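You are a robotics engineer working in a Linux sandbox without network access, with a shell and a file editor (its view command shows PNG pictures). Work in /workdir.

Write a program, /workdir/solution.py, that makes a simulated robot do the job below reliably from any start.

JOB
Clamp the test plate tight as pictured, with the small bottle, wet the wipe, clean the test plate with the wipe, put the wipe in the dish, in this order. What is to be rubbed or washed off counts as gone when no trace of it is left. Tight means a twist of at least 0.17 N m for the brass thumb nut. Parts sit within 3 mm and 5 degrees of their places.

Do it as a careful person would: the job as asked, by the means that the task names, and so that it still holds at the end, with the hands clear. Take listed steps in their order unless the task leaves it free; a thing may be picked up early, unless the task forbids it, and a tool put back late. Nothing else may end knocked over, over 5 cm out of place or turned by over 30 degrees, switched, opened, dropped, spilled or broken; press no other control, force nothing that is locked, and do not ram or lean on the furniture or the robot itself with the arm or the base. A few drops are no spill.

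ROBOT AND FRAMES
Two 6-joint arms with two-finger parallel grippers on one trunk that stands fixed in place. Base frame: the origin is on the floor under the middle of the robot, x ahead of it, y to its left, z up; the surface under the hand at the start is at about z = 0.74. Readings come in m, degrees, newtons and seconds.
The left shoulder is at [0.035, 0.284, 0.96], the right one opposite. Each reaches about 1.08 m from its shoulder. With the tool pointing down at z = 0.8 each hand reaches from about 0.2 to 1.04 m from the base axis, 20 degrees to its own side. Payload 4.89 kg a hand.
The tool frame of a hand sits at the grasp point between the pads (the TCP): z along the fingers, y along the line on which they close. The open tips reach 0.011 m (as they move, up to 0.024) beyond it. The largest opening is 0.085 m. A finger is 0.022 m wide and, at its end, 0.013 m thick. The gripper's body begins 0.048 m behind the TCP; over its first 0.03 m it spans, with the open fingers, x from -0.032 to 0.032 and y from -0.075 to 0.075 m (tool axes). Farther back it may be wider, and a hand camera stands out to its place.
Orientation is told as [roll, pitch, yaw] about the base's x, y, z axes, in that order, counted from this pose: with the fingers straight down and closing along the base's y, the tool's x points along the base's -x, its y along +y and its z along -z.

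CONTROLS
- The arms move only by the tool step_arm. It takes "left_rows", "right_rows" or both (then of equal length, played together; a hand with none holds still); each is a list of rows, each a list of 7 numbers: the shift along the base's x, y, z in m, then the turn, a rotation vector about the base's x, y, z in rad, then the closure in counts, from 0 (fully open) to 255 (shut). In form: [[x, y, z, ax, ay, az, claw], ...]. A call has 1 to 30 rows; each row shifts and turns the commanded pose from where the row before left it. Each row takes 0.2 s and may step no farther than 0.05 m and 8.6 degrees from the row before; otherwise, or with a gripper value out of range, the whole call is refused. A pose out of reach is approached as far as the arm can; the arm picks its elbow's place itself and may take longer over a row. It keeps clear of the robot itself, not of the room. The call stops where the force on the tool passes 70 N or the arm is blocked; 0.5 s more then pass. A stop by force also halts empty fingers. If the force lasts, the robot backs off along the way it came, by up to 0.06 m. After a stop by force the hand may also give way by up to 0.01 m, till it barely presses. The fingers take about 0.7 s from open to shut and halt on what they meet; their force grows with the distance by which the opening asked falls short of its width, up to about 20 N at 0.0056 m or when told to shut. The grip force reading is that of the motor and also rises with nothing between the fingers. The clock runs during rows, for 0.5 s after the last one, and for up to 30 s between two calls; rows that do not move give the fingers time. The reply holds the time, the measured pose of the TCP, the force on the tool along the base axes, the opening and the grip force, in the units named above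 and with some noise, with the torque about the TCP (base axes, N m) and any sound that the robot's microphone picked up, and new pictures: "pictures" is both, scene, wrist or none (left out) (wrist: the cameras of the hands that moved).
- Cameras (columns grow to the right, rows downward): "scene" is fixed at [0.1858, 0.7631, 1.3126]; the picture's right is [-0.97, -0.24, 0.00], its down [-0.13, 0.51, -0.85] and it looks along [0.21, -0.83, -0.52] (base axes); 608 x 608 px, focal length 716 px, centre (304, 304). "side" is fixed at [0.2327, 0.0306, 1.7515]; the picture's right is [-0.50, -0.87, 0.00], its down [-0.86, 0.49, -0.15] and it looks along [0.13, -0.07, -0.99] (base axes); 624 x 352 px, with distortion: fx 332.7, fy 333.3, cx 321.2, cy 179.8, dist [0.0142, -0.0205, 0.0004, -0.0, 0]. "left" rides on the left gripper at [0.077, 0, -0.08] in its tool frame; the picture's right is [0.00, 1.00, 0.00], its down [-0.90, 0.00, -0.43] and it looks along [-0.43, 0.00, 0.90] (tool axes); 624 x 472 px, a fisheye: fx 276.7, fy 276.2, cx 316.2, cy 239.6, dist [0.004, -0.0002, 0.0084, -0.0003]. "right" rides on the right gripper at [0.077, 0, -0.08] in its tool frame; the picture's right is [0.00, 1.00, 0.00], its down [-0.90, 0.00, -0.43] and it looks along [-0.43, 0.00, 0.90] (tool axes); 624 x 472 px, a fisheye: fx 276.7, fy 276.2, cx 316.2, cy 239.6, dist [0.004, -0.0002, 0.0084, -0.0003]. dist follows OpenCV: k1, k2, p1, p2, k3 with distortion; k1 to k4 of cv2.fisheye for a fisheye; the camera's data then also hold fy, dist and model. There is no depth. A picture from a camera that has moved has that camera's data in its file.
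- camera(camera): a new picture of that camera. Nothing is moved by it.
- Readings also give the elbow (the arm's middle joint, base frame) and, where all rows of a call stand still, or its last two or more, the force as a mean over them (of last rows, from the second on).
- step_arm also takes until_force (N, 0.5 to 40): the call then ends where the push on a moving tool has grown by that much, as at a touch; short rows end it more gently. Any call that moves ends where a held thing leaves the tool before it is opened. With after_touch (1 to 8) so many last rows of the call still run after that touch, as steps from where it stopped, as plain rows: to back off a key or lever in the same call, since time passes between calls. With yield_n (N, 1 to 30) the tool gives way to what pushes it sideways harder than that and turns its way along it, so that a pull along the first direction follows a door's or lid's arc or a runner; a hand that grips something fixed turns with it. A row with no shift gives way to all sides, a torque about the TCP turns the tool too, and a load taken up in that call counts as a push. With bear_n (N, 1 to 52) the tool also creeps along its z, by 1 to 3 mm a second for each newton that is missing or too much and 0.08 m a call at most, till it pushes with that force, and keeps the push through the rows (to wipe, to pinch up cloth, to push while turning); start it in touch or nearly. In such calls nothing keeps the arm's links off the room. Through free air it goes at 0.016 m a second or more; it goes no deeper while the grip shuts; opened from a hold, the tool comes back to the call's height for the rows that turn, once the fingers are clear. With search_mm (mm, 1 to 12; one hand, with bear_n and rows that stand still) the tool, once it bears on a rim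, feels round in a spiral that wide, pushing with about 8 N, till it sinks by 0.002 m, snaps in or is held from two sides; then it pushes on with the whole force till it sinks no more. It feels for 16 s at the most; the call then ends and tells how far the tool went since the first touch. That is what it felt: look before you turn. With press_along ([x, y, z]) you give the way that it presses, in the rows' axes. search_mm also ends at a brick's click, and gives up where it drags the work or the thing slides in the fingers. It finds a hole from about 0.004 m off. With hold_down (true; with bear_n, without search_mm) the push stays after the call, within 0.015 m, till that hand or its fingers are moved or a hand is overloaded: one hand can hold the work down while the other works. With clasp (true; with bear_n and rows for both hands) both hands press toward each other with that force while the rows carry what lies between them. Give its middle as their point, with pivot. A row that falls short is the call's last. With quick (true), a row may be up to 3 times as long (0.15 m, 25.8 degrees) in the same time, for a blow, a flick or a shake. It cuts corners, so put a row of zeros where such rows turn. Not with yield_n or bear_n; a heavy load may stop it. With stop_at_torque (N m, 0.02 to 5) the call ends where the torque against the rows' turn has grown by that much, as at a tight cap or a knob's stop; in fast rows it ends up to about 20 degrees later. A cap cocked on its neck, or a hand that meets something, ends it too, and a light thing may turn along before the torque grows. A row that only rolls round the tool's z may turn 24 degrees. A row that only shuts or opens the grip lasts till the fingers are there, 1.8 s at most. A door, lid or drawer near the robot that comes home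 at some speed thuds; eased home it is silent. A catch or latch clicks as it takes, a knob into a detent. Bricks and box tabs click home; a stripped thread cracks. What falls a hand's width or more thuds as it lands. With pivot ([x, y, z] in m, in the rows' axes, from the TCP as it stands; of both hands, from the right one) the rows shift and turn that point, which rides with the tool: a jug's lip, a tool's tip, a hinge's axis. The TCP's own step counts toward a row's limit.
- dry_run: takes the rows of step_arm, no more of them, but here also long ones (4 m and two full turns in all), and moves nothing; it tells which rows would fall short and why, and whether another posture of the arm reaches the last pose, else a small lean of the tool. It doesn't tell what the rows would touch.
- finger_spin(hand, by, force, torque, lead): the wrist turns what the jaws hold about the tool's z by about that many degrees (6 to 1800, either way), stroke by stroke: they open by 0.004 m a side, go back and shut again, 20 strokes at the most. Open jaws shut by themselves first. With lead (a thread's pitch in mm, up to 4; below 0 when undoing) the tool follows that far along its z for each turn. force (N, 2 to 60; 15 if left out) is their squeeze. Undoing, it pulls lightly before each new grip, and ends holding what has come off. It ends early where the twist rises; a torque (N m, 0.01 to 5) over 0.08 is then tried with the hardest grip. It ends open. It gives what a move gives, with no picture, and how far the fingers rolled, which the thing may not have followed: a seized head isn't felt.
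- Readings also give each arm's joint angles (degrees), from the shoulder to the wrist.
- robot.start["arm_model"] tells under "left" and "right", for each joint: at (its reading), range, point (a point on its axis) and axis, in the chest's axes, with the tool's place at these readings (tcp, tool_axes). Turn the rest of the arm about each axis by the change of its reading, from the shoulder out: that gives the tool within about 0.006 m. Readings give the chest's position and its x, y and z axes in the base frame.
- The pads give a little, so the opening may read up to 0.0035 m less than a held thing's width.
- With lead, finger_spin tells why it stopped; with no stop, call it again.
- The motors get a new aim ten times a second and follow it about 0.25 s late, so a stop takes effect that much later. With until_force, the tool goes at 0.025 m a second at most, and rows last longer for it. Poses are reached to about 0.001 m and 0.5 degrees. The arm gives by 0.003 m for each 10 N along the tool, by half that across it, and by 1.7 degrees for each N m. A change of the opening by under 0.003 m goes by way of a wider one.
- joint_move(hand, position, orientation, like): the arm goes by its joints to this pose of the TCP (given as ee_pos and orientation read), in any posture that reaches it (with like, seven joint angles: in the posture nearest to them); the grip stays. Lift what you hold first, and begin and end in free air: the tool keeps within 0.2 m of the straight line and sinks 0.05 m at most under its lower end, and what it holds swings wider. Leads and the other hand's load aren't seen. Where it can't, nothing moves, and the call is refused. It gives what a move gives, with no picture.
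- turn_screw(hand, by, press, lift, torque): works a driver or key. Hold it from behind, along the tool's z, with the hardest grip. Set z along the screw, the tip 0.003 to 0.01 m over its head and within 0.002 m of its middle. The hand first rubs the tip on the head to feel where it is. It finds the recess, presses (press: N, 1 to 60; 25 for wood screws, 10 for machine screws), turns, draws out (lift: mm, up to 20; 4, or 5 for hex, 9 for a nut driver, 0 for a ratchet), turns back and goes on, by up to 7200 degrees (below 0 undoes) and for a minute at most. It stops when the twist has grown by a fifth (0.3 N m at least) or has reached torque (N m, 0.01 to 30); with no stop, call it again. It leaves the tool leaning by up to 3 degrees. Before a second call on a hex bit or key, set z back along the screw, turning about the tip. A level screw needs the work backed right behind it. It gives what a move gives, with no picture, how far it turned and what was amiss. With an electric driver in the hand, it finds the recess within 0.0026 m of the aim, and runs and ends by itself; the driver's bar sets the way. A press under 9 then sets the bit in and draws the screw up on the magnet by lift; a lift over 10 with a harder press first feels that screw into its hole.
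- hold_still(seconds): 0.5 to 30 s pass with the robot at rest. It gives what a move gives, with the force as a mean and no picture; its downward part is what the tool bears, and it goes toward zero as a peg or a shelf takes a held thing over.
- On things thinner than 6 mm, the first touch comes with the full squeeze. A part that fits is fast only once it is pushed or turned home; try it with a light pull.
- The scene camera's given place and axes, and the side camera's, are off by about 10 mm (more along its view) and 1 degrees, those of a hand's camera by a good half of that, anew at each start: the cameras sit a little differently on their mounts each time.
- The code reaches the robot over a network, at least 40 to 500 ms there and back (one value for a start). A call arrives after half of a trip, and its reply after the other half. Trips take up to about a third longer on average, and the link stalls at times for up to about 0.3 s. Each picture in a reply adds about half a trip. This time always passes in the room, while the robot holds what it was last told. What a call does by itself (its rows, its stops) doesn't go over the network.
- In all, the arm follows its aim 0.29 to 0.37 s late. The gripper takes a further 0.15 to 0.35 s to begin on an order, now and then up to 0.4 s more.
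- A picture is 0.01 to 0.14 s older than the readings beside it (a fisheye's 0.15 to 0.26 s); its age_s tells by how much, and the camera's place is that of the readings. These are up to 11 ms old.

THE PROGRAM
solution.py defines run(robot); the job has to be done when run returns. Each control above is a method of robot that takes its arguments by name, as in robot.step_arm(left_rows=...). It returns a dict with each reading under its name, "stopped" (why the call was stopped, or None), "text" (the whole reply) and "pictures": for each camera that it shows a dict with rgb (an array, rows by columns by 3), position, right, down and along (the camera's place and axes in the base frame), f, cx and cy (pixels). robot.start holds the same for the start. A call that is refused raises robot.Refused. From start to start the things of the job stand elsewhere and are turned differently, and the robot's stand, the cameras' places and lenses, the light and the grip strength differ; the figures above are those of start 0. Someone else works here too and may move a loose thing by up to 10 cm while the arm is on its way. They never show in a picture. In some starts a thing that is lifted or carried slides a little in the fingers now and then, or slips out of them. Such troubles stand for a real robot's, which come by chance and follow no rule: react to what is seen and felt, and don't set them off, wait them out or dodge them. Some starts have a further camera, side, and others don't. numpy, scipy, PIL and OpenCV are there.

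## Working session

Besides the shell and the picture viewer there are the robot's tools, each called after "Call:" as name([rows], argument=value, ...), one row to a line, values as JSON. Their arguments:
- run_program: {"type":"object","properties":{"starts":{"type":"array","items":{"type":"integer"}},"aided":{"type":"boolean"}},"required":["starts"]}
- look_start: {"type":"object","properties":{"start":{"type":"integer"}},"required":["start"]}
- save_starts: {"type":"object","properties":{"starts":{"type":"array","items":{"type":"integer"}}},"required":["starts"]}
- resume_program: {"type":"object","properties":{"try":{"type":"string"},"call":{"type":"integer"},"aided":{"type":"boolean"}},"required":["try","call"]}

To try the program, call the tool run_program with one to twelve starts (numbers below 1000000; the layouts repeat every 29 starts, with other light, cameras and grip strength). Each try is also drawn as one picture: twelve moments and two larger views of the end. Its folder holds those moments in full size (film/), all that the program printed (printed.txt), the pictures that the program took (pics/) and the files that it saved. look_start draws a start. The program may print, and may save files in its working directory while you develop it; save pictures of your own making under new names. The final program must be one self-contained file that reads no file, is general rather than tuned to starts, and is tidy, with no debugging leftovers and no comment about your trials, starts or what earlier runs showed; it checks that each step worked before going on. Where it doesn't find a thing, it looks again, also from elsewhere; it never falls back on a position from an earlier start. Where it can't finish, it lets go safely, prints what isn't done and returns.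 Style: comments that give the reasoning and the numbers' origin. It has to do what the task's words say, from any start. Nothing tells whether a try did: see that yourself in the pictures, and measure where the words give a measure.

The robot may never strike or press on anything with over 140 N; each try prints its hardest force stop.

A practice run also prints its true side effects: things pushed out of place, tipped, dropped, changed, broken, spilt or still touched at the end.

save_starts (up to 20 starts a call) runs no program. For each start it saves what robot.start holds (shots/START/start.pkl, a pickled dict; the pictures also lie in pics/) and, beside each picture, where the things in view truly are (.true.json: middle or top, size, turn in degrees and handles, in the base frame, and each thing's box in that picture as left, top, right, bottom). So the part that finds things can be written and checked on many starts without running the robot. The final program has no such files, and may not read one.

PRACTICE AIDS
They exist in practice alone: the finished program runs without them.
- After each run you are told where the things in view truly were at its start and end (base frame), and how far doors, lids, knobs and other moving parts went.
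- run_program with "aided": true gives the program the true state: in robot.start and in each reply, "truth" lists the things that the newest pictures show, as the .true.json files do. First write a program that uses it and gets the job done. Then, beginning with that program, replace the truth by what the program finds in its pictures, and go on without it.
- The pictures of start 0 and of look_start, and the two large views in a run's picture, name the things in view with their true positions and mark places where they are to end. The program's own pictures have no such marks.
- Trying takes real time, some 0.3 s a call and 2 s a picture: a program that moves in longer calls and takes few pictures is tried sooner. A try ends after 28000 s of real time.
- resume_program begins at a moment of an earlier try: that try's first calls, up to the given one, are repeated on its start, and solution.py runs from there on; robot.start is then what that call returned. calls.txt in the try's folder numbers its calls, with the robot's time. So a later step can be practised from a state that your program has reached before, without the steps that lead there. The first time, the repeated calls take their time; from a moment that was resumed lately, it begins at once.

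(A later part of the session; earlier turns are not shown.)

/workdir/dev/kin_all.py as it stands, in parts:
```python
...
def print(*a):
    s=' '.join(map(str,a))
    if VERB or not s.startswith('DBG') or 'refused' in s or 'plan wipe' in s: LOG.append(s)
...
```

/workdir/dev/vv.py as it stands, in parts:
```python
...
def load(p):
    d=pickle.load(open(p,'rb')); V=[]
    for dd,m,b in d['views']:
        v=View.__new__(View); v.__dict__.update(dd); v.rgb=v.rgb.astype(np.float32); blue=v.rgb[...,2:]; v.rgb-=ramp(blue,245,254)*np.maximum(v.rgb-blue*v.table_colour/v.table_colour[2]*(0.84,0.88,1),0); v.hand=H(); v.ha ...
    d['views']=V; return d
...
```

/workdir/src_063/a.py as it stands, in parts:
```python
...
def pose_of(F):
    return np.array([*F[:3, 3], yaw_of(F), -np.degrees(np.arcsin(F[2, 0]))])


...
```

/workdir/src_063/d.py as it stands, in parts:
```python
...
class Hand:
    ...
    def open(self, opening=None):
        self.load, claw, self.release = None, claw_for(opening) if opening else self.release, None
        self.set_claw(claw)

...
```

Call:
run_program(starts=[1,2,8,14,19,27,36,104,6,9,12,22], aided=true)

```text
start 1: the program ran to its end; ended at 660 s after 270 calls; force stops 0; side effects: none; picture: runs/064_start1/film.png
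truly, at the start (base frame, m): test plate middle [0.402, 0.211, 0.749], turned -93.0 degrees; head clamp bar middle [0.563, 0.244, 0.746], turned 109.0 degrees; tail clamp bar middle [0.699, 0.198, 0.747], turned -91.0 degrees; brass thumb nut middle [0.695, -0.011, 0.747], turned 131.0 degrees; brass thumb nut middle [0.471, -0.256, 0.747], turned -116.0 degrees; small bottle middle [0.545, -0.263, 0.813], turned 15.0 degrees; wipe middle [0.402, -0.26, 0.743]; waste top [0.655, -0.15, 0.744], turned -90.0 degrees; small bottle flip lid middle [0.537, -0.233, 0.902], turned to 130.0 degrees (shut 0.0, open 140.0); small bottle cap middle [0.545, -0.263, 0.88], turned 15.0 degrees; dish middle [0.655, -0.15, 0.751], turned -90.0 degrees; leaflet middle [0.837, -0.074, 0.873], turned -88.0 degrees; keeper cap middle [0.502, 0.59, 0.874], turned -90.0 degrees; scrap tray middle [0.502, 0.455, 0.757], turned -90.0 degrees; leaflet middle [0.791, 0.695, 0.873], turned -90.0 degrees; gum pipe middle [0.502, 0.695, 0.853], turned -90.0 degrees
truly, at the end (base frame, m): test plate middle [0.453, -0.051, 0.765], turned -90.0 degrees; head clamp bar middle [0.506, -0.051, 0.763], turned 89.0 degrees; tail clamp bar middle [0.699, 0.198, 0.747], turned -91.0 degrees; brass thumb nut middle [0.506, 0.01, 0.783], turned -134.0 degrees; brass thumb nut middle [0.506, -0.11, 0.783], turned 11.0 degrees; small bottle middle [0.636, -0.265, 0.813], turned 13.0 degrees; wipe middle [0.398, -0.266, 0.743]; waste top [0.655, -0.15, 0.744], turned -90.0 degrees; keeper cap middle [0.502, 0.59, 0.874], turned -90.0 degrees; gum pipe middle [0.502, 0.695, 0.853], turned -90.0 degrees; steel roller middle [0.502, 0.695, 0.819], turned -90.0 degrees; keeper cap middle [0.502, 0.8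, 0.874], turned -90.0 degrees; new blue roller middle [0.502, 0.695, 0.786], turned -90.0 degrees; scrap tray middle [0.502, 0.455, 0.757], turned -90.0 degrees
truly, parts that move: small bottle flip lid turns from 0 (shut) to 140 (open) degrees: 130 at the start, 130 to 130 on the way, 130 at the end
[91 214s] Trouble: LET GO nut at row 5/11
[201 473s] Trouble: LET GO nut at row 20/59

start 2: the program ran to its end; ended at 972 s after 516 calls; force stops 0; side effects: none; picture: runs/064_start2/film.png
truly, at the start (base frame, m): test plate middle [0.327, 0.215, 0.749], turned -93.0 degrees; head clamp bar middle [0.445, 0.253, 0.746], turned -86.0 degrees; tail clamp bar middle [0.516, 0.194, 0.747], turned -91.0 degrees; brass thumb nut middle [0.465, 0.036, 0.747], turned 29.0 degrees; brass thumb nut middle [0.593, 0.202, 0.747], turned 107.0 degrees; small bottle middle [0.557, 0.005, 0.813], turned 102.0 degrees; wipe middle [0.302, -0.26, 0.743]; waste top [0.544, -0.171, 0.744], turned -100.0 degrees; small bottle flip lid middle [0.527, -0.001, 0.902], turned to 130.0 degrees (shut 0.0, open 140.0); small bottle cap middle [0.557, 0.005, 0.88], turned 102.0 degrees; leaflet middle [0.733, -0.031, 0.873], turned -87.0 degrees; dish middle [0.544, -0.171, 0.751], turned -100.0 degrees; keeper cap middle [0.402, 0.59, 0.874], turned -90.0 degrees; scrap tray middle [0.402, 0.455, 0.757], turned -90.0 degrees; gum pipe middle [0.402, 0.695, 0.853], turned -90.0 degrees; leaflet middle [0.691, 0.695, 0.873], turned -90.0 degrees
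truly, at the end (base frame, m): test plate middle [0.353, -0.051, 0.765], turned -90.0 degrees; head clamp bar middle [0.407, -0.051, 0.763], turned -90.0 degrees; tail clamp bar middle [0.516, 0.194, 0.747], turned -91.0 degrees; brass thumb nut middle [0.344, -0.125, 0.779], turned -44.0 degrees; brass thumb nut middle [0.345, -0.125, 0.764], turned 105.0 degrees; small bottle middle [0.576, -0.021, 0.813], turned 102.0 degrees; wipe middle [0.302, -0.26, 0.743]; waste top [0.544, -0.171, 0.744], turned -100.0 degrees; keeper cap middle [0.402, 0.59, 0.874], turned -90.0 degrees; gum pipe middle [0.402, 0.695, 0.853], turned -90.0 degrees; steel roller middle [0.402, 0.695, 0.819], turned -90.0 degrees; keeper cap middle [0.402, 0.8, 0.874], turned -90.0 degrees; new blue roller middle [0.402, 0.695, 0.786], turned -90.0 degrees; scrap tray middle [0.402, 0.455, 0.757], turned -90.0 degrees
truly, parts that move: small bottle flip lid turns from 0 (shut) to 140 (open) degrees: 130 at the start, 130 to 130 on the way, 130 at the end
[111 261s] Trouble: LET GO nut at row 27/35
[126 301s] Trouble: the fingers met something beside the nut
[140 339s] Trouble: the fingers met something beside the nut
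[153 378s] Trouble: the fingers met something beside the nut
[153 378s] FAILED left
[374 812s] Trouble: no place to look from
[396 856s] Trouble: the left hand fell short
[451 915s] Trouble: the left hand fell short
[514 955s] Trouble: no place to look from
[514 955s] FAILED right

start 8: the program ran to its end; ended at 616 s after 236 calls; force stops 0; side effects: none; picture: runs/064_start8/film.png
truly, at the start (base frame, m): test plate middle [0.362, 0.123, 0.749], turned -93.0 degrees; head clamp bar middle [0.496, 0.165, 0.746], turned -81.0 degrees; tail clamp bar middle [0.551, 0.107, 0.747], turned -92.0 degrees; brass thumb nut middle [0.582, -0.079, 0.747], turned -151.0 degrees; brass thumb nut middle [0.603, 0.028, 0.747], turned 152.0 degrees; small bottle middle [0.438, -0.395, 0.813], turned 94.0 degrees; wipe middle [0.352, -0.36, 0.743]; waste top [0.602, -0.223, 0.744], turned -88.0 degrees; small bottle cap middle [0.438, -0.395, 0.88], turned 94.0 degrees; small bottle flip lid middle [0.407, -0.398, 0.902], turned to 130.0 degrees (shut 0.0, open 140.0); leaflet middle [0.786, -0.054, 0.873], turned -93.0 degrees; dish middle [0.602, -0.223, 0.751], turned -88.0 degrees; scrap tray middle [0.452, 0.355, 0.757], turned -90.0 degrees; light switch rocker middle [0.946, -0.52, 1.143], turned to 7.0 degrees (shut -7.0, open 7.0); keeper cap middle [0.452, 0.49, 0.874], turned -90.0 degrees
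truly, at the end (base frame, m): test plate middle [0.403, -0.15, 0.765], turned -90.0 degrees; head clamp bar middle [0.457, -0.151, 0.763], turned -90.0 degrees; tail clamp bar middle [0.551, 0.107, 0.747], turned -92.0 degrees; brass thumb nut middle [0.456, -0.09, 0.783], turned 175.0 degrees; brass thumb nut middle [0.456, -0.21, 0.783], turned -4.0 degrees; small bottle middle [0.438, -0.395, 0.813], turned 94.0 degrees; wipe middle [0.352, -0.36, 0.743]; waste top [0.602, -0.223, 0.744], turned -88.0 degrees; small bottle flip lid middle [0.407, -0.398, 0.902], turned to 130.0 degrees (shut 0.0, open 140.0); keeper cap middle [0.452, 0.49, 0.874], turned -90.0 degrees; gum pipe middle [0.452, 0.595, 0.853], turned -90.0 degrees; small bottle cap middle [0.438, -0.395, 0.88], turned 94.0 degrees; keeper cap middle [0.452, 0.7, 0.874], turned -90.0 degrees; steel roller middle [0.452, 0.595, 0.819], turned -90.0 degrees; new blue roller middle [0.452, 0.595, 0.786], turned -90.0 degrees
truly, parts that move: small bottle flip lid turns from 0 (shut) to 140 (open) degrees: 130 at the start, 130 to 130 on the way, 130 at the end; light switch rocker turns from -7 (shut) to 7 (open) degrees: 7 at the start, 7 to 7 on the way, 7 at the end
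[88 215s] Trouble: LET GO nut at row 9/30
[104 255s] Trouble: the nut doesn't lie as it seemed

start 14: the program ran to its end; ended at 588 s after 202 calls; force stops 0; side effects: none; picture: runs/064_start14/film.png
truly, at the start (base frame, m): test plate middle [0.744, 0.244, 0.749], turned -138.0 degrees; head clamp bar middle [0.858, 0.16, 0.746], turned -128.0 degrees; tail clamp bar middle [0.833, 0.054, 0.747], turned -134.0 degrees; brass thumb nut middle [0.793, -0.097, 0.747], turned 56.0 degrees; brass thumb nut middle [0.703, -0.088, 0.747], turned 37.0 degrees; small bottle middle [0.591, -0.315, 0.813], turned 123.0 degrees; wipe middle [0.383, -0.115, 0.743]; waste top [0.647, -0.205, 0.744], turned -126.0 degrees; small bottle flip lid middle [0.565, -0.332, 0.902], turned to 130.0 degrees (shut 0.0, open 140.0); small bottle cap middle [0.591, -0.315, 0.88], turned 123.0 degrees; dish middle [0.647, -0.205, 0.751], turned -126.0 degrees; leaflet middle [0.929, -0.201, 0.873], turned -130.0 degrees; keeper cap middle [1.055, 0.416, 0.874], turned -135.0 degrees; scrap tray middle [0.96, 0.32, 0.757], turned -135.0 degrees
truly, at the end (base frame, m): test plate middle [0.567, -0.002, 0.765], turned -135.0 degrees; head clamp bar middle [0.605, -0.04, 0.763], turned -136.0 degrees; tail clamp bar middle [0.833, 0.054, 0.747], turned -134.0 degrees; brass thumb nut middle [0.563, -0.082, 0.783], turned 98.0 degrees; brass thumb nut middle [0.648, 0.003, 0.783], turned 11.0 degrees; small bottle middle [0.591, -0.315, 0.813], turned 123.0 degrees; wipe middle [0.383, -0.115, 0.743]; waste top [0.647, -0.205, 0.744], turned -126.0 degrees; small bottle flip lid middle [0.565, -0.332, 0.902], turned to 130.0 degrees (shut 0.0,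 open 140.0); small bottle cap middle [0.591, -0.315, 0.88], turned 123.0 degrees
truly, parts that move: small bottle flip lid turns from 0 (shut) to 140 (open) degrees: 130 at the start, 130 to 130 on the way, 130 at the end
[87 241s] Trouble: LET GO nut at row 3/8
[150 425s] Trouble: LET GO nut at row 10/13

start 19: the program ran to its end; ended at 407 s after 159 calls; force stops 0; side effects: none; picture: runs/064_start19/film.png
truly, at the start (base frame, m): test plate middle [0.401, 0.243, 0.749], turned -94.0 degrees; head clamp bar middle [0.553, 0.217, 0.746], turned -95.0 degrees; tail clamp bar middle [0.677, 0.124, 0.747], turned -100.0 degrees; brass thumb nut middle [0.638, 0.329, 0.747], turned 178.0 degrees; brass thumb nut middle [0.601, 0.057, 0.747], turned 167.0 degrees; small bottle middle [0.489, -0.292, 0.813], turned -50.0 degrees; wipe middle [0.402, -0.26, 0.743]; waste top [0.63, -0.206, 0.744], turned 67.0 degrees; small bottle flip lid middle [0.513, -0.273, 0.902], turned to 130.0 degrees (shut 0.0, open 140.0); small bottle cap middle [0.489, -0.292, 0.88], turned -50.0 degrees; scrap tray middle [0.502, 0.455, 0.757], turned -90.0 degrees; keeper cap middle [0.502, 0.59, 0.874], turned -90.0 degrees; dish middle [0.63, -0.206, 0.751], turned 67.0 degrees; gum pipe middle [0.502, 0.695, 0.853], turned -90.0 degrees; leaflet middle [0.839, 0.006, 0.873], turned -85.0 degrees; steel roller middle [0.502, 0.695, 0.819], turned -90.0 degrees
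truly, at the end (base frame, m): test plate middle [0.453, -0.05, 0.765], turned -90.0 degrees; head clamp bar middle [0.506, -0.051, 0.763], turned -90.0 degrees; tail clamp bar middle [0.683, 0.124, 0.747], turned -98.0 degrees; brass thumb nut middle [0.506, -0.11, 0.783], turned -114.0 degrees; brass thumb nut middle [0.506, 0.01, 0.783], turned 75.0 degrees; small bottle middle [0.489, -0.292, 0.813], turned -50.0 degrees; wipe middle [0.402, -0.26, 0.743]; waste top [0.63, -0.206, 0.744], turned 67.0 degrees; keeper cap middle [0.502, 0.59, 0.874], turned -90.0 degrees; gum pipe middle [0.502, 0.695, 0.853], turned -90.0 degrees; steel roller middle [0.502, 0.695, 0.819], turned -90.0 degrees; small bottle cap middle [0.489, -0.292, 0.88], turned -50.0 degrees; keeper cap middle [0.502, 0.8, 0.874], turned -90.0 degrees; small bottle flip lid middle [0.513, -0.273, 0.902], turned to 130.0 degrees (shut 0.0, open 140.0); new blue roller middle [0.502, 0.695, 0.786], turned -90.0 degrees; scrap tray middle [0.502, 0.455, 0.757], turned -90.0 degrees
truly, parts that move: small bottle flip lid turns from 0 (shut) to 140 (open) degrees: 130 at the start, 130 to 130 on the way, 130 at the end
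[89 218s] Trouble: LET GO nut at row 4/32
[128 323s] Trouble: LET GO nut at row 18/28

start 27: the program ran to its end; ended at 730 s after 314 calls; force stops 0; side effects: pc nut1 on the floor; picture: runs/064_start27/film.png
truly, at the start (base frame, m): test plate middle [0.623, 0.221, 0.749], turned 98.0 degrees; head clamp bar middle [0.761, 0.265, 0.746], turned -93.0 degrees; tail clamp bar middle [0.834, 0.186, 0.747], turned -101.0 degrees; brass thumb nut middle [0.8, 0.006, 0.747], turned -165.0 degrees; brass thumb nut middle [0.645, -0.324, 0.747], turned 47.0 degrees; small bottle middle [0.771, -0.318, 0.813], turned 76.0 degrees; wipe middle [0.602, -0.26, 0.743]; waste top [0.812, -0.196, 0.744], turned -100.0 degrees; small bottle flip lid middle [0.741, -0.311, 0.902], turned to 130.0 degrees (shut 0.0, open 140.0); small bottle cap middle [0.771, -0.318, 0.88], turned 76.0 degrees; dish middle [0.812, -0.196, 0.751], turned -100.0 degrees; scrap tray middle [0.702, 0.455, 0.757], turned -90.0 degrees; keeper cap middle [0.702, 0.59, 0.874], turned -90.0 degrees
truly, at the end (base frame, m): test plate middle [0.653, -0.051, 0.765], turned -90.0 degrees; head clamp bar middle [0.706, -0.051, 0.763], turned -90.0 degrees; tail clamp bar middle [0.834, 0.186, 0.747], turned -101.0 degrees; brass thumb nut middle [0.706, 0.01, 0.783], turned -45.0 degrees; brass thumb nut middle [0.531, -0.51, 0.007], turned -83.0 degrees; small bottle middle [0.771, -0.318, 0.813], turned 76.0 degrees; wipe middle [0.602, -0.26, 0.743]; waste top [0.812, -0.196, 0.744], turned -100.0 degrees; keeper cap middle [0.702, 0.59, 0.874], turned -90.0 degrees
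truly, parts that move: small bottle flip lid turns from 0 (shut) to 140 (open) degrees: 130 at the start, 130 to 130 on the way, 130 at the end
[90 217s] Trouble: LET GO nut at row 16/32
[131 318s] Trouble: LET GO nut at row 3/30
[213 503s] Trouble: the nut is not to be seen
[271 627s] Trouble: the nut is not to be seen
[313 726s] Trouble: the nut is not to be seen
[313 726s] FAILED right

start 36: the program ran to its end; ended at 249 s after 107 calls; force stops 0; side effects: none; picture: runs/064_start36/film.png
truly, at the start (base frame, m): test plate middle [0.449, 0.211, 0.749], turned -90.0 degrees; head clamp bar middle [0.558, 0.27, 0.746], turned -92.0 degrees; tail clamp bar middle [0.652, 0.139, 0.747], turned -93.0 degrees; brass thumb nut middle [0.512, -0.315, 0.747], turned 61.0 degrees; brass thumb nut middle [0.571, 0.069, 0.747], turned -158.0 degrees; small bottle middle [0.481, -0.232, 0.813], turned 159.0 degrees; wipe middle [0.402, -0.26, 0.743]; waste top [0.658, -0.19, 0.744], turned -171.0 degrees; small bottle flip lid middle [0.47, -0.26, 0.902], turned to 130.0 degrees (shut 0.0, open 140.0); small bottle cap middle [0.481, -0.232, 0.88], turned 159.0 degrees; dish middle [0.658, -0.19, 0.751], turned -171.0 degrees; keeper cap middle [0.502, 0.59, 0.874], turned -90.0 degrees; scrap tray middle [0.502, 0.455, 0.757], turned -90.0 degrees; leaflet middle [0.818, 0.116, 0.873], turned -86.0 degrees
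truly, at the end (base frame, m): test plate middle [0.453, -0.05, 0.765], turned -90.0 degrees; head clamp bar middle [0.506, -0.05, 0.763], turned -90.0 degrees; tail clamp bar middle [0.652, 0.139, 0.747], turned -93.0 degrees; brass thumb nut middle [0.512, -0.315, 0.747], turned 61.0 degrees; brass thumb nut middle [-0.149, 0.102, 0.058], turned -132.0 degrees; small bottle middle [0.481, -0.232, 0.813], turned 159.0 degrees; wipe middle [0.402, -0.26, 0.743]; waste top [0.658, -0.19, 0.744], turned -171.0 degrees; small bottle flip lid middle [0.47, -0.26, 0.902], turned to 130.0 degrees (shut 0.0, open 140.0); small bottle cap middle [0.481, -0.232, 0.88], turned 159.0 degrees; dish middle [0.658, -0.19, 0.751], turned -171.0 degrees
truly, parts that move: small bottle flip lid turns from 0 (shut) to 140 (open) degrees: 130 at the start, 130 to 130 on the way, 130 at the end
[97 226s] Trouble: LET GO nut at row 28/32
[107 249s] Trouble: the left hand has no clear way
Traceback (most recent call last):
  File "solution.py", line 2270, in run
    try: _run(spy)
         ~~~~^^^^^
  File "solution.py", line 2222, in run
    if not job.persist(step, 1 if name == 'upset' else 4):
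           ~~~~~~~~~~~^^^^^^^^^^^^^^^^^^^^^^^^^^^^^^^^^^^
  File "solution.py", line 2141, in persist
    step()
    ~~~~^^
  File "solution.py", line 2218, in <lambda>
    for name, step in {"find": job.get_acquainted, "plate": job.mount_plate, "silver": job.mount_head_bar, "left": lambda: job.fasten(STUD_Y),
                                                                                                                           ~~~~~~~~~~^^^^^^^^
  File "solution.py", line 1887, in fasten
    self.set_right(nut)
    ~~~~~~~~~~~~~~^^^^^
  File "solution.py", line 1466, in set_right
    self.locate(part)
    ~~~~~~~~~~~^^^^^^
  File "solution.py", line 1194, in locate
    self.find_again(thing, views)
    ~~~~~~~~~~~~~~~^^^^^^^^^^^^^^
  File "solution.py", line 1174, in find_again
    for score, F in likely_places(thing.models.get("on its side", thing), views, area, others, 0.003):
                    ~~~~~~~~~~~~~^^^^^^^^^^^^^^^^^^^^^^^^^^^^^^^^^^^^^^^^^^^^^^^^^^^^^^^^^^^^^^^^^^^^
  File "solution.py", line 595, in likely_places
    error = correlate(tone ** 2, w) - 2 * correlate(tone, w * t) + correlate(seen, w * t * t)
            ~~~~~~~~~^^^^^^^^^^^^^^
  File "solution.py", line 587, in correlate
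    return cv2.filter2D(image, -1, kernel.astype(np.float32), borderType=cv2.BORDER_CONSTANT)
           ~~~~~~~~~~~~^^^^^^^^^^^^^^^^^^^^^^^^^^^^^^^^^^^^^^^^^^^^^^^^^^^^^^^^^^^^^^^^^^^^^^
cv2.error: OpenCV(4.12.0) :-1: error: (-5:Bad argument) in function 'filter2D'
> Overload resolution failed:
>  - src is not a numpy array, neither a scalar
>  - Expected Ptr<cv::UMat> for argument 'src'

start 104: the program ran to its end; ended at 1120 s after 377 calls; force stops 0; side effects: none; picture: runs/064_start104/film.png
truly, at the start (base frame, m): test plate middle [0.31, 0.203, 0.749], turned 4.0 degrees; head clamp bar middle [0.475, 0.261, 0.746], turned -81.0 degrees; tail clamp bar middle [0.526, 0.307, 0.747], turned -90.0 degrees; brass thumb nut middle [0.386, -0.164, 0.747], turned 104.0 degrees; brass thumb nut middle [0.573, 0.187, 0.747], turned 105.0 degrees; small bottle middle [0.533, -0.222, 0.813], turned 52.0 degrees; wipe middle [0.302, -0.21, 0.743]; waste top [0.531, -0.083, 0.744], turned -88.0 degrees; small bottle flip lid middle [0.508, -0.203, 0.902], turned to 130.0 degrees (shut 0.0, open 140.0); small bottle cap middle [0.533, -0.222, 0.88], turned 52.0 degrees; dish middle [0.531, -0.083, 0.751], turned -88.0 degrees; leaflet middle [0.734, 0.064, 0.873], turned -94.0 degrees; scrap tray middle [0.402, 0.505, 0.757], turned -90.0 degrees; keeper cap middle [0.402, 0.64, 0.874], turned -90.0 degrees
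truly, at the end (base frame, m): test plate middle [0.353, 0.001, 0.765], turned -90.0 degrees; head clamp bar middle [0.406, -0.001, 0.763], turned -91.0 degrees; tail clamp bar middle [0.526, 0.307, 0.747], turned -90.0 degrees; brass thumb nut middle [0.406, -0.06, 0.783], turned 108.0 degrees; brass thumb nut middle [0.347, 0.077, 0.764], turned -78.0 degrees; small bottle middle [0.533, -0.222, 0.813], turned 52.0 degrees; wipe middle [0.302, -0.21, 0.743]; waste top [0.531, -0.083, 0.744], turned -88.0 degrees; keeper cap middle [0.402, 0.64, 0.874], turned -90.0 degrees; gum pipe middle [0.402, 0.745, 0.853], turned -90.0 degrees; steel roller middle [0.402, 0.745, 0.819], turned -90.0 degrees; scrap tray middle [0.402, 0.505, 0.757], turned -90.0 degrees; keeper cap middle [0.402, 0.85, 0.874], turned -90.0 degrees; new blue roller middle [0.402, 0.745, 0.786], turned -90.0 degrees; small bottle flip lid middle [0.508, -0.203, 0.902], turned to 130.0 degrees (shut 0.0, open 140.0)
truly, parts that move: small bottle flip lid turns from 0 (shut) to 140 (open) degrees: 130 at the start, 130 to 130 on the way, 130 at the end
[65 234s] Trouble: the plate is not in the fingers as it should be
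[66 235s] Trouble: stopped in row 1 (right hand): the held thing left the tool; the commanded pose is now the measured one
[138 423s] Trouble: LET GO nut at row 2/12
[154 469s] Trouble: the nut doesn't lie as it seemed
[214 650s] Trouble: the right hand fell short
[286 861s] Trouble: LET GO nut at row 24/30
[286 861s] FAILED left

start 6: the program ran to its end; ended at 682 s after 272 calls; force stops 0; side effects: none; picture: runs/064_start6/film.png
truly, at the start (base frame, m): test plate middle [0.42, 0.206, 0.749], turned 14.0 degrees; head clamp bar middle [0.568, 0.241, 0.746], turned -88.0 degrees; tail clamp bar middle [0.612, 0.219, 0.747], turned -92.0 degrees; brass thumb nut middle [0.686, 0.29, 0.747], turned 119.0 degrees; brass thumb nut middle [0.677, 0.07, 0.747], turned -146.0 degrees; small bottle middle [0.532, -0.277, 0.813], turned -37.0 degrees; wipe middle [0.402, -0.26, 0.743]; waste top [0.628, -0.156, 0.744], turned -93.0 degrees; small bottle flip lid middle [0.55, -0.252, 0.902], turned to 130.0 degrees (shut 0.0, open 140.0); small bottle cap middle [0.532, -0.277, 0.88], turned -37.0 degrees; dish middle [0.628, -0.156, 0.751], turned -93.0 degrees; scrap tray middle [0.502, 0.455, 0.757], turned -90.0 degrees; keeper cap middle [0.502, 0.59, 0.874], turned -90.0 degrees; leaflet middle [0.819, -0.002, 0.873], turned -87.0 degrees; leaflet middle [0.791, 0.695, 0.873], turned -90.0 degrees; gum pipe middle [0.502, 0.695, 0.853], turned -90.0 degrees
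truly, at the end (base frame, m): test plate middle [0.452, -0.05, 0.765], turned -90.0 degrees; head clamp bar middle [0.505, -0.05, 0.763], turned -90.0 degrees; tail clamp bar middle [0.612, 0.219, 0.747], turned -92.0 degrees; brass thumb nut middle [0.506, -0.11, 0.783], turned -65.0 degrees; brass thumb nut middle [0.506, 0.01, 0.783], turned 41.0 degrees; small bottle middle [0.532, -0.277, 0.813], turned -37.0 degrees; wipe middle [0.402, -0.26, 0.743]; waste top [0.628, -0.156, 0.744], turned -93.0 degrees; keeper cap middle [0.502, 0.59, 0.874], turned -90.0 degrees; gum pipe middle [0.502, 0.695, 0.853], turned -90.0 degrees; steel roller middle [0.502, 0.695, 0.819], turned -90.0 degrees; keeper cap middle [0.502, 0.8, 0.874], turned -90.0 degrees; new blue roller middle [0.502, 0.695, 0.786], turned -90.0 degrees; small bottle cap middle [0.532, -0.277, 0.88], turned -37.0 degrees; small bottle flip lid middle [0.55, -0.252, 0.902], turned to 130.0 degrees (shut 0.0, open 140.0); scrap tray middle [0.502, 0.455, 0.757], turned -90.0 degrees
truly, parts that move: small bottle flip lid turns from 0 (shut) to 140 (open) degrees: 130 at the start, 130 to 130 on the way, 130 at the end
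[90 220s] Trouble: LET GO nut at row 21/32
[175 430s] Trouble: LET GO nut at row 3/28

start 9: the program ran to its end; ended at 574 s after 226 calls; force stops 0; side effects: none; picture: runs/064_start9/film.png
truly, at the start (base frame, m): test plate middle [0.366, 0.224, 0.749], turned -95.0 degrees; head clamp bar middle [0.487, 0.262, 0.746], turned 91.0 degrees; tail clamp bar middle [0.544, 0.19, 0.747], turned -95.0 degrees; brass thumb nut middle [0.59, 0.033, 0.747], turned 20.0 degrees; brass thumb nut middle [0.607, 0.089, 0.747], turned 54.0 degrees; small bottle middle [0.466, -0.289, 0.813], turned 72.0 degrees; wipe middle [0.352, -0.26, 0.743]; waste top [0.566, -0.125, 0.744], turned -87.0 degrees; small bottle flip lid middle [0.437, -0.279, 0.902], turned to 130.0 degrees (shut 0.0, open 140.0); small bottle cap middle [0.466, -0.289, 0.88], turned 72.0 degrees; dish middle [0.566, -0.125, 0.751], turned -87.0 degrees; leaflet middle [0.769, 0.052, 0.873], turned -96.0 degrees; keeper cap middle [0.452, 0.59, 0.874], turned -90.0 degrees; scrap tray middle [0.452, 0.455, 0.757], turned -90.0 degrees
truly, at the end (base frame, m): test plate middle [0.402, -0.05, 0.765], turned -89.0 degrees; head clamp bar middle [0.455, -0.05, 0.763], turned 90.0 degrees; tail clamp bar middle [0.544, 0.19, 0.747], turned -95.0 degrees; brass thumb nut middle [0.456, 0.01, 0.783], turned -98.0 degrees; brass thumb nut middle [0.456, -0.11, 0.783], turned 41.0 degrees; small bottle middle [0.466, -0.289, 0.813], turned 72.0 degrees; wipe middle [0.352, -0.26, 0.743]; waste top [0.566, -0.125, 0.744], turned -87.0 degrees; small bottle flip lid middle [0.437, -0.279, 0.902], turned to 130.0 degrees (shut 0.0, open 140.0); small bottle cap middle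 [0.466, -0.289, 0.88], turned 72.0 degrees; scrap tray middle [0.452, 0.455, 0.757], turned -90.0 degrees
truly, parts that move: small bottle flip lid turns from 0 (shut) to 140 (open) degrees: 130 at the start, 130 to 130 on the way, 130 at the end
[86 220s] Trouble: LET GO nut at row 27/32
[105 260s] Trouble: the nut is not in the fingers as it should be
[125 302s] Trouble: the nut is not in the fingers as it should be
[168 426s] Trouble: LET GO nut at row 23/30

start 12: the program ran to its end; ended at 763 s after 273 calls; force stops 0; side effects: none; picture: runs/064_start12/film.png
truly, at the start (base frame, m): test plate middle [0.349, 0.263, 0.749], turned -87.0 degrees; head clamp bar middle [0.656, 0.158, 0.746], turned -91.0 degrees; tail clamp bar middle [0.56, 0.231, 0.747], turned -99.0 degrees; brass thumb nut middle [0.496, 0.184, 0.747], turned -141.0 degrees; brass thumb nut middle [0.485, -0.162, 0.747], turned -143.0 degrees; small bottle middle [0.485, -0.238, 0.813], turned 87.0 degrees; wipe middle [0.352, -0.21, 0.743]; waste top [0.588, -0.127, 0.744], turned -87.0 degrees; small bottle cap middle [0.485, -0.238, 0.88], turned 87.0 degrees; small bottle flip lid middle [0.454, -0.236, 0.902], turned to 130.0 degrees (shut 0.0, open 140.0); dish middle [0.588, -0.127, 0.751], turned -87.0 degrees; leaflet middle [0.801, 0.055, 0.873], turned -87.0 degrees; scrap tray middle [0.452, 0.505, 0.757], turned -90.0 degrees; keeper cap middle [0.452, 0.64, 0.874], turned -90.0 degrees
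truly, at the end (base frame, m): test plate middle [0.403, -0.001, 0.765], turned -90.0 degrees; head clamp bar middle [0.456, -0.001, 0.763], turned -91.0 degrees; tail clamp bar middle [0.56, 0.231, 0.747], turned -99.0 degrees; brass thumb nut middle [0.456, 0.06, 0.783], turned -141.0 degrees; brass thumb nut middle [0.456, -0.06, 0.783], turned -146.0 degrees; small bottle middle [0.485, -0.238, 0.813], turned 87.0 degrees; wipe middle [0.352, -0.21, 0.743]; waste top [0.588, -0.127, 0.744], turned -87.0 degrees; keeper cap middle [0.452, 0.64, 0.874], turned -90.0 degrees; gum pipe middle [0.452, 0.745, 0.853], turned -90.0 degrees; steel roller middle [0.452, 0.745, 0.819], turned -90.0 degrees; small bottle flip lid middle [0.454, -0.236, 0.902], turned to 130.0 degrees (shut 0.0, open 140.0); scrap tray middle [0.452, 0.505, 0.757], turned -90.0 degrees; new blue roller middle [0.452, 0.745, 0.786], turned -90.0 degrees; small bottle cap middle [0.485, -0.238, 0.88], turned 87.0 degrees
truly, parts that move: small bottle flip lid turns from 0 (shut) to 140 (open) degrees: 130 at the start, 130 to 130 on the way, 130 at the end
[39 118s] Trouble: the plate is not where it was
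[99 266s] Trouble: LET GO nut at row 7/32

start 22: the program ran to its end; ended at 1245 s after 524 calls; force stops 0; side effects: none; picture: runs/064_start22/film.png
truly, at the start (base frame, m): test plate middle [0.436, 0.281, 0.749], turned -94.0 degrees; head clamp bar middle [0.554, 0.316, 0.746], turned -86.0 degrees; tail clamp bar middle [0.603, 0.164, 0.747], turned -92.0 degrees; brass thumb nut middle [0.65, 0.231, 0.747], turned -103.0 degrees; brass thumb nut middle [0.668, 0.041, 0.747], turned 135.0 degrees; small bottle middle [0.484, -0.214, 0.813], turned 20.0 degrees; wipe middle [0.402, -0.21, 0.743]; waste top [0.635, -0.116, 0.744], turned -91.0 degrees; small bottle flip lid middle [0.474, -0.185, 0.902], turned to 130.0 degrees (shut 0.0, open 140.0); small bottle cap middle [0.484, -0.214, 0.88], turned 20.0 degrees; scrap tray middle [0.502, 0.505, 0.757], turned -90.0 degrees; keeper cap middle [0.502, 0.64, 0.874], turned -90.0 degrees; dish middle [0.635, -0.116, 0.751], turned -91.0 degrees; gum pipe middle [0.502, 0.745, 0.853], turned -90.0 degrees; leaflet middle [0.83, 0.108, 0.873], turned -94.0 degrees; steel roller middle [0.502, 0.745, 0.819], turned -90.0 degrees
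truly, at the end (base frame, m): test plate middle [0.453, 0.0, 0.765], turned -90.0 degrees; head clamp bar middle [0.506, 0.001, 0.763], turned -90.0 degrees; tail clamp bar middle [0.606, 0.164, 0.747], turned -94.0 degrees; brass thumb nut middle [0.439, 0.076, 0.764], turned 68.0 degrees; brass thumb nut middle [0.506, 0.06, 0.783], turned 150.0 degrees; small bottle middle [0.484, -0.214, 0.813], turned 20.0 degrees; wipe middle [0.402, -0.21, 0.743]; waste top [0.635, -0.116, 0.744], turned -91.0 degrees; keeper cap middle [0.502, 0.64, 0.874], turned -90.0 degrees; gum pipe middle [0.502, 0.745, 0.853], turned -90.0 degrees; steel roller middle [0.502, 0.745, 0.819], turned -90.0 degrees; scrap tray middle [0.502, 0.505, 0.757], turned -90.0 degrees; keeper cap middle [0.502, 0.85, 0.874], turned -90.0 degrees; new blue roller middle [0.502, 0.745, 0.786], turned -90.0 degrees; small bottle cap middle [0.484, -0.214, 0.88], turned 20.0 degrees
truly, parts that move: small bottle flip lid turns from 0 (shut) to 140 (open) degrees: 130 at the start, 130 to 130 on the way, 130 at the end
[39 102s] Trouble: the plate is not where it was
[109 239s] Trouble: LET GO nut at row 22/32
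[186 440s] Trouble: LET GO nut at row 27/28
[317 743s] Trouble: the nut doesn't come upright
[419 990s] Trouble: the nut doesn't come upright
[521 1238s] Trouble: the nut doesn't come upright
[521 1238s] FAILED right
```

```bash
cd /workdir; f(){ echo == $1; awk '/LET GO nut/{f=1} f' runs/064_start$1/dbg.txt | grep -v "line up\|refused\|DBG place\|red bar\|squeeze\|find nut\|DBG check\|DBG hold\|DBG examine\|bottle\|grasp\|cap " | sed 's/DBG //; s/  */ /g; s/np.float64//; s/array//; s/ open 0.037//' | cut -c1-125 | head -$2; }; f 2 30; f 22 44; f 104 30; f 9 14; f 8 12; f 36 8
```

```text
== 2
[111 p34 261s] Trouble: LET GO nut at row 27/35
[122 p38 283s] truth nut on its rim tilt 90 [ 0.277 -0.066 0.012] err [1. 1. 0.]
[123 p38 283s] plan nut left pick [ 0.631 -0.112 0.772 -112.877 -10. ] put [ 0.36 -0.126 0.777 -0.1 68. ] open 0.031
[126 p38 301s] Trouble: the fingers met something beside the nut
[136 p42 320s] truth nut on its rim tilt 90 [ 0.279 -0.067 0.012] err [1. 1. 0.]
[137 p42 320s] plan nut left pick [ 0.632 -0.117 0.772 -21.875 -0. ] put [ 0.342 -0.126 0.789 -90.1 -0. ]
[140 p42 339s] Trouble: the fingers met something beside the nut
[149 p46 360s] truth nut on its rim tilt 90 [ 0.279 -0.067 0.012] err [1. 2. 0.]
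[150 p46 360s] plan nut left pick [ 0.634 -0.113 0.772 -113.648 -10. ] put [ 0.36 -0.126 0.777 -0.1 68. ] open 0.031
[153 p46 378s] Trouble: the fingers met something beside the nut
[153 p46 378s] FAILED left
[163 p50 395s] truth nut on its rim tilt 90 [ 0.279 -0.067 0.012] err [1. 1. 0.]
[164 p50 395s] plan nut left pick [ 0.589 0.201 0.771 -0.1 -10. ] put [ 0.362 -0.126 0.777 -0.1 68. ]
[183 p55 448s] truth nut upright tilt 90 [ 0.279 -0.067 0.012] err None
[189 p58 461s] truth nut on its rim tilt 90 [-0.009 -0.076 0.029] err [ 2. -0. 0.]
[190 p58 461s] plan nut left pick [ 0.342 -0.127 0.788 -0.476 -10. ] put [ 0.36 -0.126 0.777 -0.1 68. ]
[209 p63 511s] truth nut on its head tilt 180 [-0.006 -0.076 0.024] err [ 1. -0. 0.]
[210 p63 511s] plan nut left pick [ 0.343 -0.127 0.783 -0.1 -10. ] put [ 0.362 -0.126 0.777 -0.1 68. ]
[229 p68 558s] truth nut upright tilt 90 [ 0.279 -0.067 0.012] err None
[235 p71 568s] truth nut upright tilt 90 [ 0.279 -0.067 0.012] err None
[241 p74 582s] truth nut on its rim tilt 90 [-0.004 -0.075 0.029] err [-2. -1. 0.]
[242 p74 582s] plan nut left pick [ 0.343 -0.127 0.788 10.397 -10. ] put [ 0.36 -0.126 0.777 -0.1 68. ]
[261 p79 631s] truth nut upright tilt 0 [-0.007 -0.074 0.024] err [ 1. -0. 0.]
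[262 p79 631s] plan nut left pick [ 0.632 -0.117 0.772 -22.036 -0. ] put [ 0.342 0.024 0.789 -0.1 -0. ]
[281 p84 682s] truth nut on its rim tilt 90 [-0.01 0.076 0.029] err [0. 2. 0.]
[282 p84 682s] plan nut left pick [ 0.342 0.03 0.788 -90.503 -10. ] put [ 0.36 -0.126 0.777 -0.1 68. ]
[301 p89 734s] truth nut upright tilt 0 [-0.008 -0.074 0.039] err None
[307 p92 747s] truth nut upright tilt 0 [-0.007 -0.074 0.024] err None
[313 p95 766s] truth nut upright tilt 0 [-0.007 -0.074 0.024] err None
[329 p103 797s] truth nut upright tilt 0 [-0.007 -0.074 0.024] err None
== 22
[109 p34 239s] Trouble: LET GO nut at row 22/32
[119 p38 259s] truth nut on its rim tilt 90 [0.123 0.215 0.013] err [-2. 1. -1.]
[120 p38 259s] plan nut left pick [ 0.56 0.212 0.766 -162.955 45. ] put [ 0.441 0.061 0.783 -90.088 45. ]
[138 p43 307s] truth nut on its rim tilt 90 [-0.009 0.077 0.029] err [-3. -0. 0.]
[139 p43 307s] plan nut left pick [ 0.436 0.077 0.788 -0.821 -10. ] put [ 0.46 0.075 0.777 -0.088 68. ]
[158 p48 353s] truth nut upright tilt 0 [-0.005 0.076 0.024] err [-1. -0. 0.]
[159 p48 353s] plan nut left pick [ 0.445 0.076 0.787 134.912 -0. ] put [ 0.505 0.06 0.806 -0.088 -0. ]
[170 p52 389s] thread nut try 0 touched True sunk 1.1 at [-0.7 -0.34 6.3 ] yaw -0.01 F [-1.1, 1.5, -3.3]
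[171 p52 408s] spin torque asked 200.0 3 [ 0.5064 0.0602 0.8076 -20.5 -0.5 ] 0.1
[172 p53 410s] nut q=0.97 [-0.05 0.08 6.48]
[175 p53 412s] plan nut left pick [ 0.649 0.231 0.77 -165.088 -0. ] put [ 0.505 -0.06 0.806 -15.088 -0. ]
[186 p56 440s] Trouble: LET GO nut at row 27/28
[197 p60 460s] truth nut upright tilt 0 [0.055 0.06 0.043] err None
[203 p63 473s] truth nut upright tilt 0 [0.055 0.06 0.043] err None
[209 p66 487s] truth nut upright tilt 180 [-0.032 -0.051 0.024] err None
[226 p74 520s] truth nut on its head tilt 180 [-0.032 -0.051 0.024] err [-1. -0. 0.]
[227 p74 520s] plan nut left pick [ 0.415 -0.049 0.783 -45.088 -10. ] put [ 0.438 -0.072 0.791 -45.088 -10. ]
[246 p79 570s] truth nut on its head tilt 180 [-0.01 -0.075 0.024] err [-1. 0. 0.]
[247 p79 570s] plan nut left pick [ 0.437 -0.077 0.783 44.912 -10. ] put [ 0.439 0.072 0.791 44.912 -10. ]
[266 p84 614s] truth nut on its head tilt 180 [-0.01 0.076 0.024] err [-0. -0. 0.]
[267 p84 614s] plan nut left pick [ 0.437 0.076 0.783 -0.088 -10. ] put [ 0.437 -0.075 0.791 -0.088 -10. ]
[286 p89 663s] truth nut on its head tilt 180 [-0.008 -0.073 0.024] err [-1. 0. 0.]
[287 p89 663s] plan nut left pick [ 0.439 -0.073 0.783 -0.088 -10. ] put [ 0.438 0.075 0.791 -0.088 -10. ]
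[306 p94 714s] truth nut on its head tilt 180 [-0.008 0.077 0.024] err [-1. -0. 0.]
[307 p94 714s] plan nut left pick [ 0.44 0.079 0.783 -45.088 -10. ] put [ 0.438 -0.072 0.791 -45.088 -10. ]
[317 p95 743s] Trouble: the nut doesn't come upright
[327 p99 762s] truth nut on its head tilt 180 [-0.01 -0.075 0.024] err [-1. -0. 0.]
[328 p99 762s] plan nut left pick [ 0.443 -0.073 0.783 -135.088 -10. ] put [ 0.444 0.078 0.791 -135.088 -10. ]
[347 p104 812s] truth nut on its head tilt 180 [-0.008 0.075 0.024] err [-1. 0. 0.]
[348 p104 812s] plan nut left pick [ 0.442 0.071 0.783 89.912 -10. ] put [ 0.439 0.072 0.791 44.912 -10. ]
[368 p109 864s] truth nut on its head tilt 180 [-0.009 0.074 0.024] err [-1. 0. 0.]
[369 p109 864s] plan nut left pick [ 0.441 0.078 0.783 -90.088 -10. ] put [ 0.441 -0.071 0.791 -90.088 -10. ]
[388 p114 914s] truth nut on its head tilt 180 [-0.006 -0.075 0.024] err [-1. -0. 0.]
[389 p114 914s] plan nut left pick [ 0.441 -0.078 0.783 44.912 -10. ] put [ 0.439 0.072 0.791 44.912 -10. ]
[408 p119 962s] truth nut on its head tilt 180 [-0.008 0.075 0.024] err [-0. 0. 0.]
[409 p119 962s] plan nut left pick [ 0.44 0.072 0.783 44.912 -10. ] put [ 0.438 -0.078 0.791 44.912 -10. ]
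[419 p120 990s] Trouble: the nut doesn't come upright
[429 p124 1009s] truth nut on its head tilt 180 [-0.009 -0.075 0.024] err [-1. -0. 0.]
[430 p124 1009s] plan nut left pick [ 0.444 -0.073 0.783 -135.088 -10. ] put [ 0.444 0.078 0.791 -135.088 -10. ]
[450 p129 1066s] truth nut on its head tilt 180 [-0.009 0.074 0.024] err [-0. -0. 0.]
[451 p129 1066s] plan nut left pick [ 0.439 0.077 0.783 -45.088 -10. ] put [ 0.439 0.078 0.791 -45.088 -10. ]
[470 p134 1115s] truth nut on its head tilt 180 [-0.009 0.075 0.024] err [-1. -0. 0.]
[471 p134 1115s] plan nut left pick [ 0.438 0.078 0.783 -45.088 -10. ] put [ 0.438 -0.072 0.791 -45.088 -10. ]
[490 p139 1164s] truth nut on its head tilt 180 [-0.011 -0.075 0.024] err [-1. -0. 0.]
== 104
[138 p39 423s] Trouble: LET GO nut at row 2/12
[149 p43 446s] truth nut on its head tilt 180 [0.228 0.149 0.007] err [-0. 1. 0.]
[150 p43 446s] plan nut right pick [ 0.58 0.146 0.767 89.979 -10. ] put [ 0.342 0.095 0.777 89.979 68. ]
[154 p43 469s] Trouble: the nut doesn't lie as it seemed
[165 p47 493s] truth nut on its head tilt 180 [0.234 0.087 0.007] err [ 0. -0. 0.]
[166 p47 493s] plan nut right pick [ 0.582 0.087 0.767 -0.021 -10. ] put [ 0.357 0.089 0.777 44.979 68. ]
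[185 p52 557s] truth nut on its rim tilt 90 [-0.006 0.078 0.029] err [-1. 0. 0.]
[186 p52 557s] plan nut right pick [ 0.347 0.081 0.788 -121.985 -10. ] put [ 0.361 0.075 0.777 -0.021 68. ]
[206 p57 624s] truth nut on its head tilt 180 [-0.007 0.075 0.024] err [0. 0. 0.]
[207 p57 624s] plan nut right pick [ 0.349 0.075 0.783 179.979 -10. ] put [ 0.342 0.095 0.777 89.979 68. ]
[214 p58 650s] Trouble: the right hand fell short
[227 p62 684s] truth nut on its head tilt 180 [-0.007 0.076 0.024] err [0. 0. 0.]
[228 p62 684s] plan nut right pick [ 0.342 0.076 0.783 -0.021 -10. ] put [ 0.362 0.075 0.777 -0.021 68. ]
[248 p67 749s] truth nut upright tilt 0 [ 0.034 -0.164 0.007] err None
[254 p70 766s] truth nut on its rim tilt 90 [-0.005 0.079 0.029] err [-2. -1. 0.]
[255 p70 766s] plan nut left pick [ 0.342 0.079 0.788 -12.031 -10. ] put [ 0.342 -0.093 0.777 -90.068 68. ]
[274 p75 826s] truth nut upright tilt 0 [-0.008 -0.077 0.024] err [ 0. -0. 0.]
[275 p75 826s] plan nut left pick [ 0.386 -0.164 0.77 -90.068 -0. ] put [ 0.406 0.06 0.806 74.932 -0. ]
[286 p78 861s] Trouble: LET GO nut at row 24/30
[286 p78 861s] FAILED left
[297 p82 884s] truth nut upright tilt 1 [0.067 0.03 0.037] err [-0. -0. 0.]
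[298 p82 884s] plan nut left pick [ 0.344 -0.074 0.787 -90.068 -10. ] put [ 0.342 -0.095 0.777 -90.068 68. ]
[317 p87 940s] truth nut aslant tilt 90 [-0.013 -0.075 0.029] err [ 2. -5. -3.]
[318 p87 940s] plan nut left pick [ 0.34 -0.079 0.787 -36.005 -0. ] put [ 0.349 0.068 0.786 -45.068 30.109]
[336 p92 989s] truth nut on its rim tilt 90 [-0.014 0.078 0.029] err [-1. -2. 0.]
[337 p92 989s] plan nut left pick [ 0.335 0.073 0.788 44.107 -10. ] put [ 0.355 0.088 0.777 44.932 68. ]
[356 p97 1048s] truth nut upright tilt 0 [-0.006 0.077 0.024] err [ 0. -0. 0.]
[357 p97 1048s] plan nut left pick [ 0.419 0.03 0.8 -90.068 -0. ] put [ 0.406 -0.06 0.806 -15.068 -0. ]
[371 p101 1090s] thread nut try 0 touched True sunk 1.7 at [ 0.09 -0.57 5.7 ] yaw -0.03 F [0.0, 0.4, 0.2]
[372 p101 1109s] spin torque asked 200.0 3 [ 0.406 -0.06 0.805 -34.6984 -0.3 ] 0.0
== 9
[86 p31 220s] Trouble: LET GO nut at row 27/32
[97 p35 240s] truth nut upright tilt 19 [0.088 0.057 0.025] err [ 1. 0. -1.]
[98 p35 240s] plan nut left pick [ 0.491 0.007 0.787 -0.178 -0. ] put [ 0.456 0.01 0.806 89.822 -0. ]
[105 p38 260s] Trouble: the nut is not in the fingers as it should be
[117 p42 283s] truth nut upright tilt 19 [0.087 0.058 0.025] err [ 2. -0. -1.]
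[118 p42 283s] plan nut left pick [ 0.491 0.008 0.787 -0.178 -0. ] put [ 0.456 0.01 0.806 119.822 -0. ]
[125 p45 302s] Trouble: the nut is not in the fingers as it should be
[137 p49 328s] truth nut upright tilt 0 [0.088 0.056 0.023] err [-0. 0. 1.]
[138 p49 328s] plan nut left pick [ 0.49 0.006 0.787 179.822 -0. ] put [ 0.456 0.01 0.806 119.822 -0. ]
[151 p53 373s] thread nut try 0 touched True sunk 0.2 at [ 0.09 -0.74 7.2 ] yaw 0.08 F [-0.2, -1.1, 0.0]
[152 p53 382s] spin torque asked 200.0 2 [ 0.4558 0.0096 0.806 -80.1002 0.1 ] 0.1
[153 p54 389s] nut q=0.97 [-0.26 -0.15 6.18]
[156 p54 392s] plan nut left pick [ 0.607 0.09 0.77 179.822 -0. ] put [ 0.456 -0.11 0.806 -15.178 -0. ]
[168 p57 426s] Trouble: LET GO nut at row 23/30
== 8
[88 p31 215s] Trouble: LET GO nut at row 9/30
[99 p35 235s] truth nut on its head tilt 180 [0.122 0.028 0.007] err [ 0. -0. 0.]
[100 p35 235s] plan nut left pick [ 0.528 -0.122 0.767 179.889 -10. ] put [ 0.407 -0.06 0.777 44.889 68. ]
[104 p35 255s] Trouble: the nut doesn't lie as it seemed
[116 p39 283s] truth nut on its head tilt 180 [0.181 0.065 0.007] err [-0. 1. 0.]
[117 p39 283s] plan nut left pick [ 0.58 -0.081 0.767 -45.111 -10. ] put [ 0.413 -0.075 0.777 -0.111 68. ]
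[136 p44 335s] truth nut upright tilt 0 [0.015 0.077 0.024] err [-0. 1. 0.]
[137 p44 335s] plan nut left pick [ 0.417 -0.072 0.787 -150.111 -0. ] put [ 0.456 -0.09 0.806 29.889 -0. ]
[151 p48 377s] thread nut try 0 touched True sunk 1.1 at [ 0.04 -0.63 6.3 ] yaw 0.11 F [-1.2, -0.8, 0.5]
[152 p48 386s] spin torque asked 200.0 2 [ 0.4557 -0.09 0.8047 -170.2 -0. ] 0.0
[153 p49 393s] nut q=0.97 [-0.18 0.13 6.06]
[158 p49 406s] plan nut right pick [ 0.6 0.029 0.771 -0.111 -10. ] put [ 0.412 -0.225 0.777 -0.111 68. ]
== 36
[97 p32 226s] Trouble: LET GO nut at row 28/32
[98 p32 228s] heard thud, thud
[107 p36 249s] truth nut upright tilt 0 [ 0.061 -0.265 0.007] err None
[107 p36 249s] Trouble: the left hand has no clear way
[107 p36 249s] cpu 82
```

```bash
cd /workdir; tail -8 runs/064_start36/dbg.txt | cut -c1-200; cat > /tmp/s36.py <<'EOF'
import sys,pickle,json,glob
sys.argv=['x']
exec(open('/workdir/dev/u2.py').read().split("if __name__=='__main__':\n  for")[0])
d=load('/workdir/runs/064_start36/views_107.pkl')
print(pose_of(d['near']))
for v in d['views']: print(v.hand_frame[:3,3], pose_of(v.hand_frame))
print([None if F is None else pose_of(F) for F in d['frames']])
EOF
python3 /tmp/s36.py; ls shots/ | head -50 | tr '\n' ' '; tail -12 runs/064_start36/calls.txt
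```

```text
[107 p36 249s] DBG refused left [([0.82, 0.07, 0.98, -0.0, -0.0], False)]
[107 p36 249s] Trouble: the left hand has no clear way
[107 p36 249s] DBG refused left [([0.49, 0.15, 1.0, -0.2, -0.0], False)]
[107 p36 249s] DBG refused left [([0.59, 0.08, 1.03, -0.2, -0.0], False)]
[107 p36 249s] DBG refused left [([0.51, -0.11, 0.98, -80.2, -0.0], False)]
[107 p36 249s] DBG refused left [([0.49, -0.03, 0.98, -0.2, -0.0], False)]
[107 p36 249s] DBG refused left [([0.47, 0.01, 0.98, 79.8, -0.0], False)]
[107 p36 249s] DBG cpu 82
[ 0.508 -0.323  0.74  -0.202 -0.   ]
[ 0.597 -0.309  0.829] [ 0.597 -0.309  0.829 29.701  0.1  ]
[ 0.492 -0.296  0.879] [  0.492  -0.296   0.879 -59.8    -0.   ]
[ 0.453 -0.39   0.828] [   0.453   -0.39     0.828 -150.      -0.1  ]
[array([   0.481,   -0.233,    0.74 , -112.202,   -0.   ]), array([ 0.653,  0.139,  0.74 , 87.045, -0.   ]), array([  0.453,  -0.05 ,   0.756, -90.374,  -0.   ]), array([ 0.659, -0.19 ,  0.74 ,  9.555, -0.   ]), array([ 0.402, -0.261,  0.74 ,  7.815, -0.   ]), array([ 0.506, -0.051,  0.757, 89.739, -0.   ]), None, array([ 0.512, -0.316,  0.74 , -0.202, -0.   ])]
0 1 10 11 112 12 13 14 141 15 16 17 170 18 19 199 2 20 21 22 228 23 24 25 257 26 27 28 286 3 315 344 373 4 402 431 46 460 5 54 6 7 8 83 9 96 224.9 s step_arm
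97 226.4 s step_arm
98 227.6 s step_arm
99 229.2 s step_arm
100 230.2 s dry_run
101 233.1 s step_arm
102 234.3 s dry_run
103 237.9 s step_arm
104 239.0 s dry_run
105 242.9 s step_arm
106 244.1 s dry_run
107 248.6 s step_arm
```

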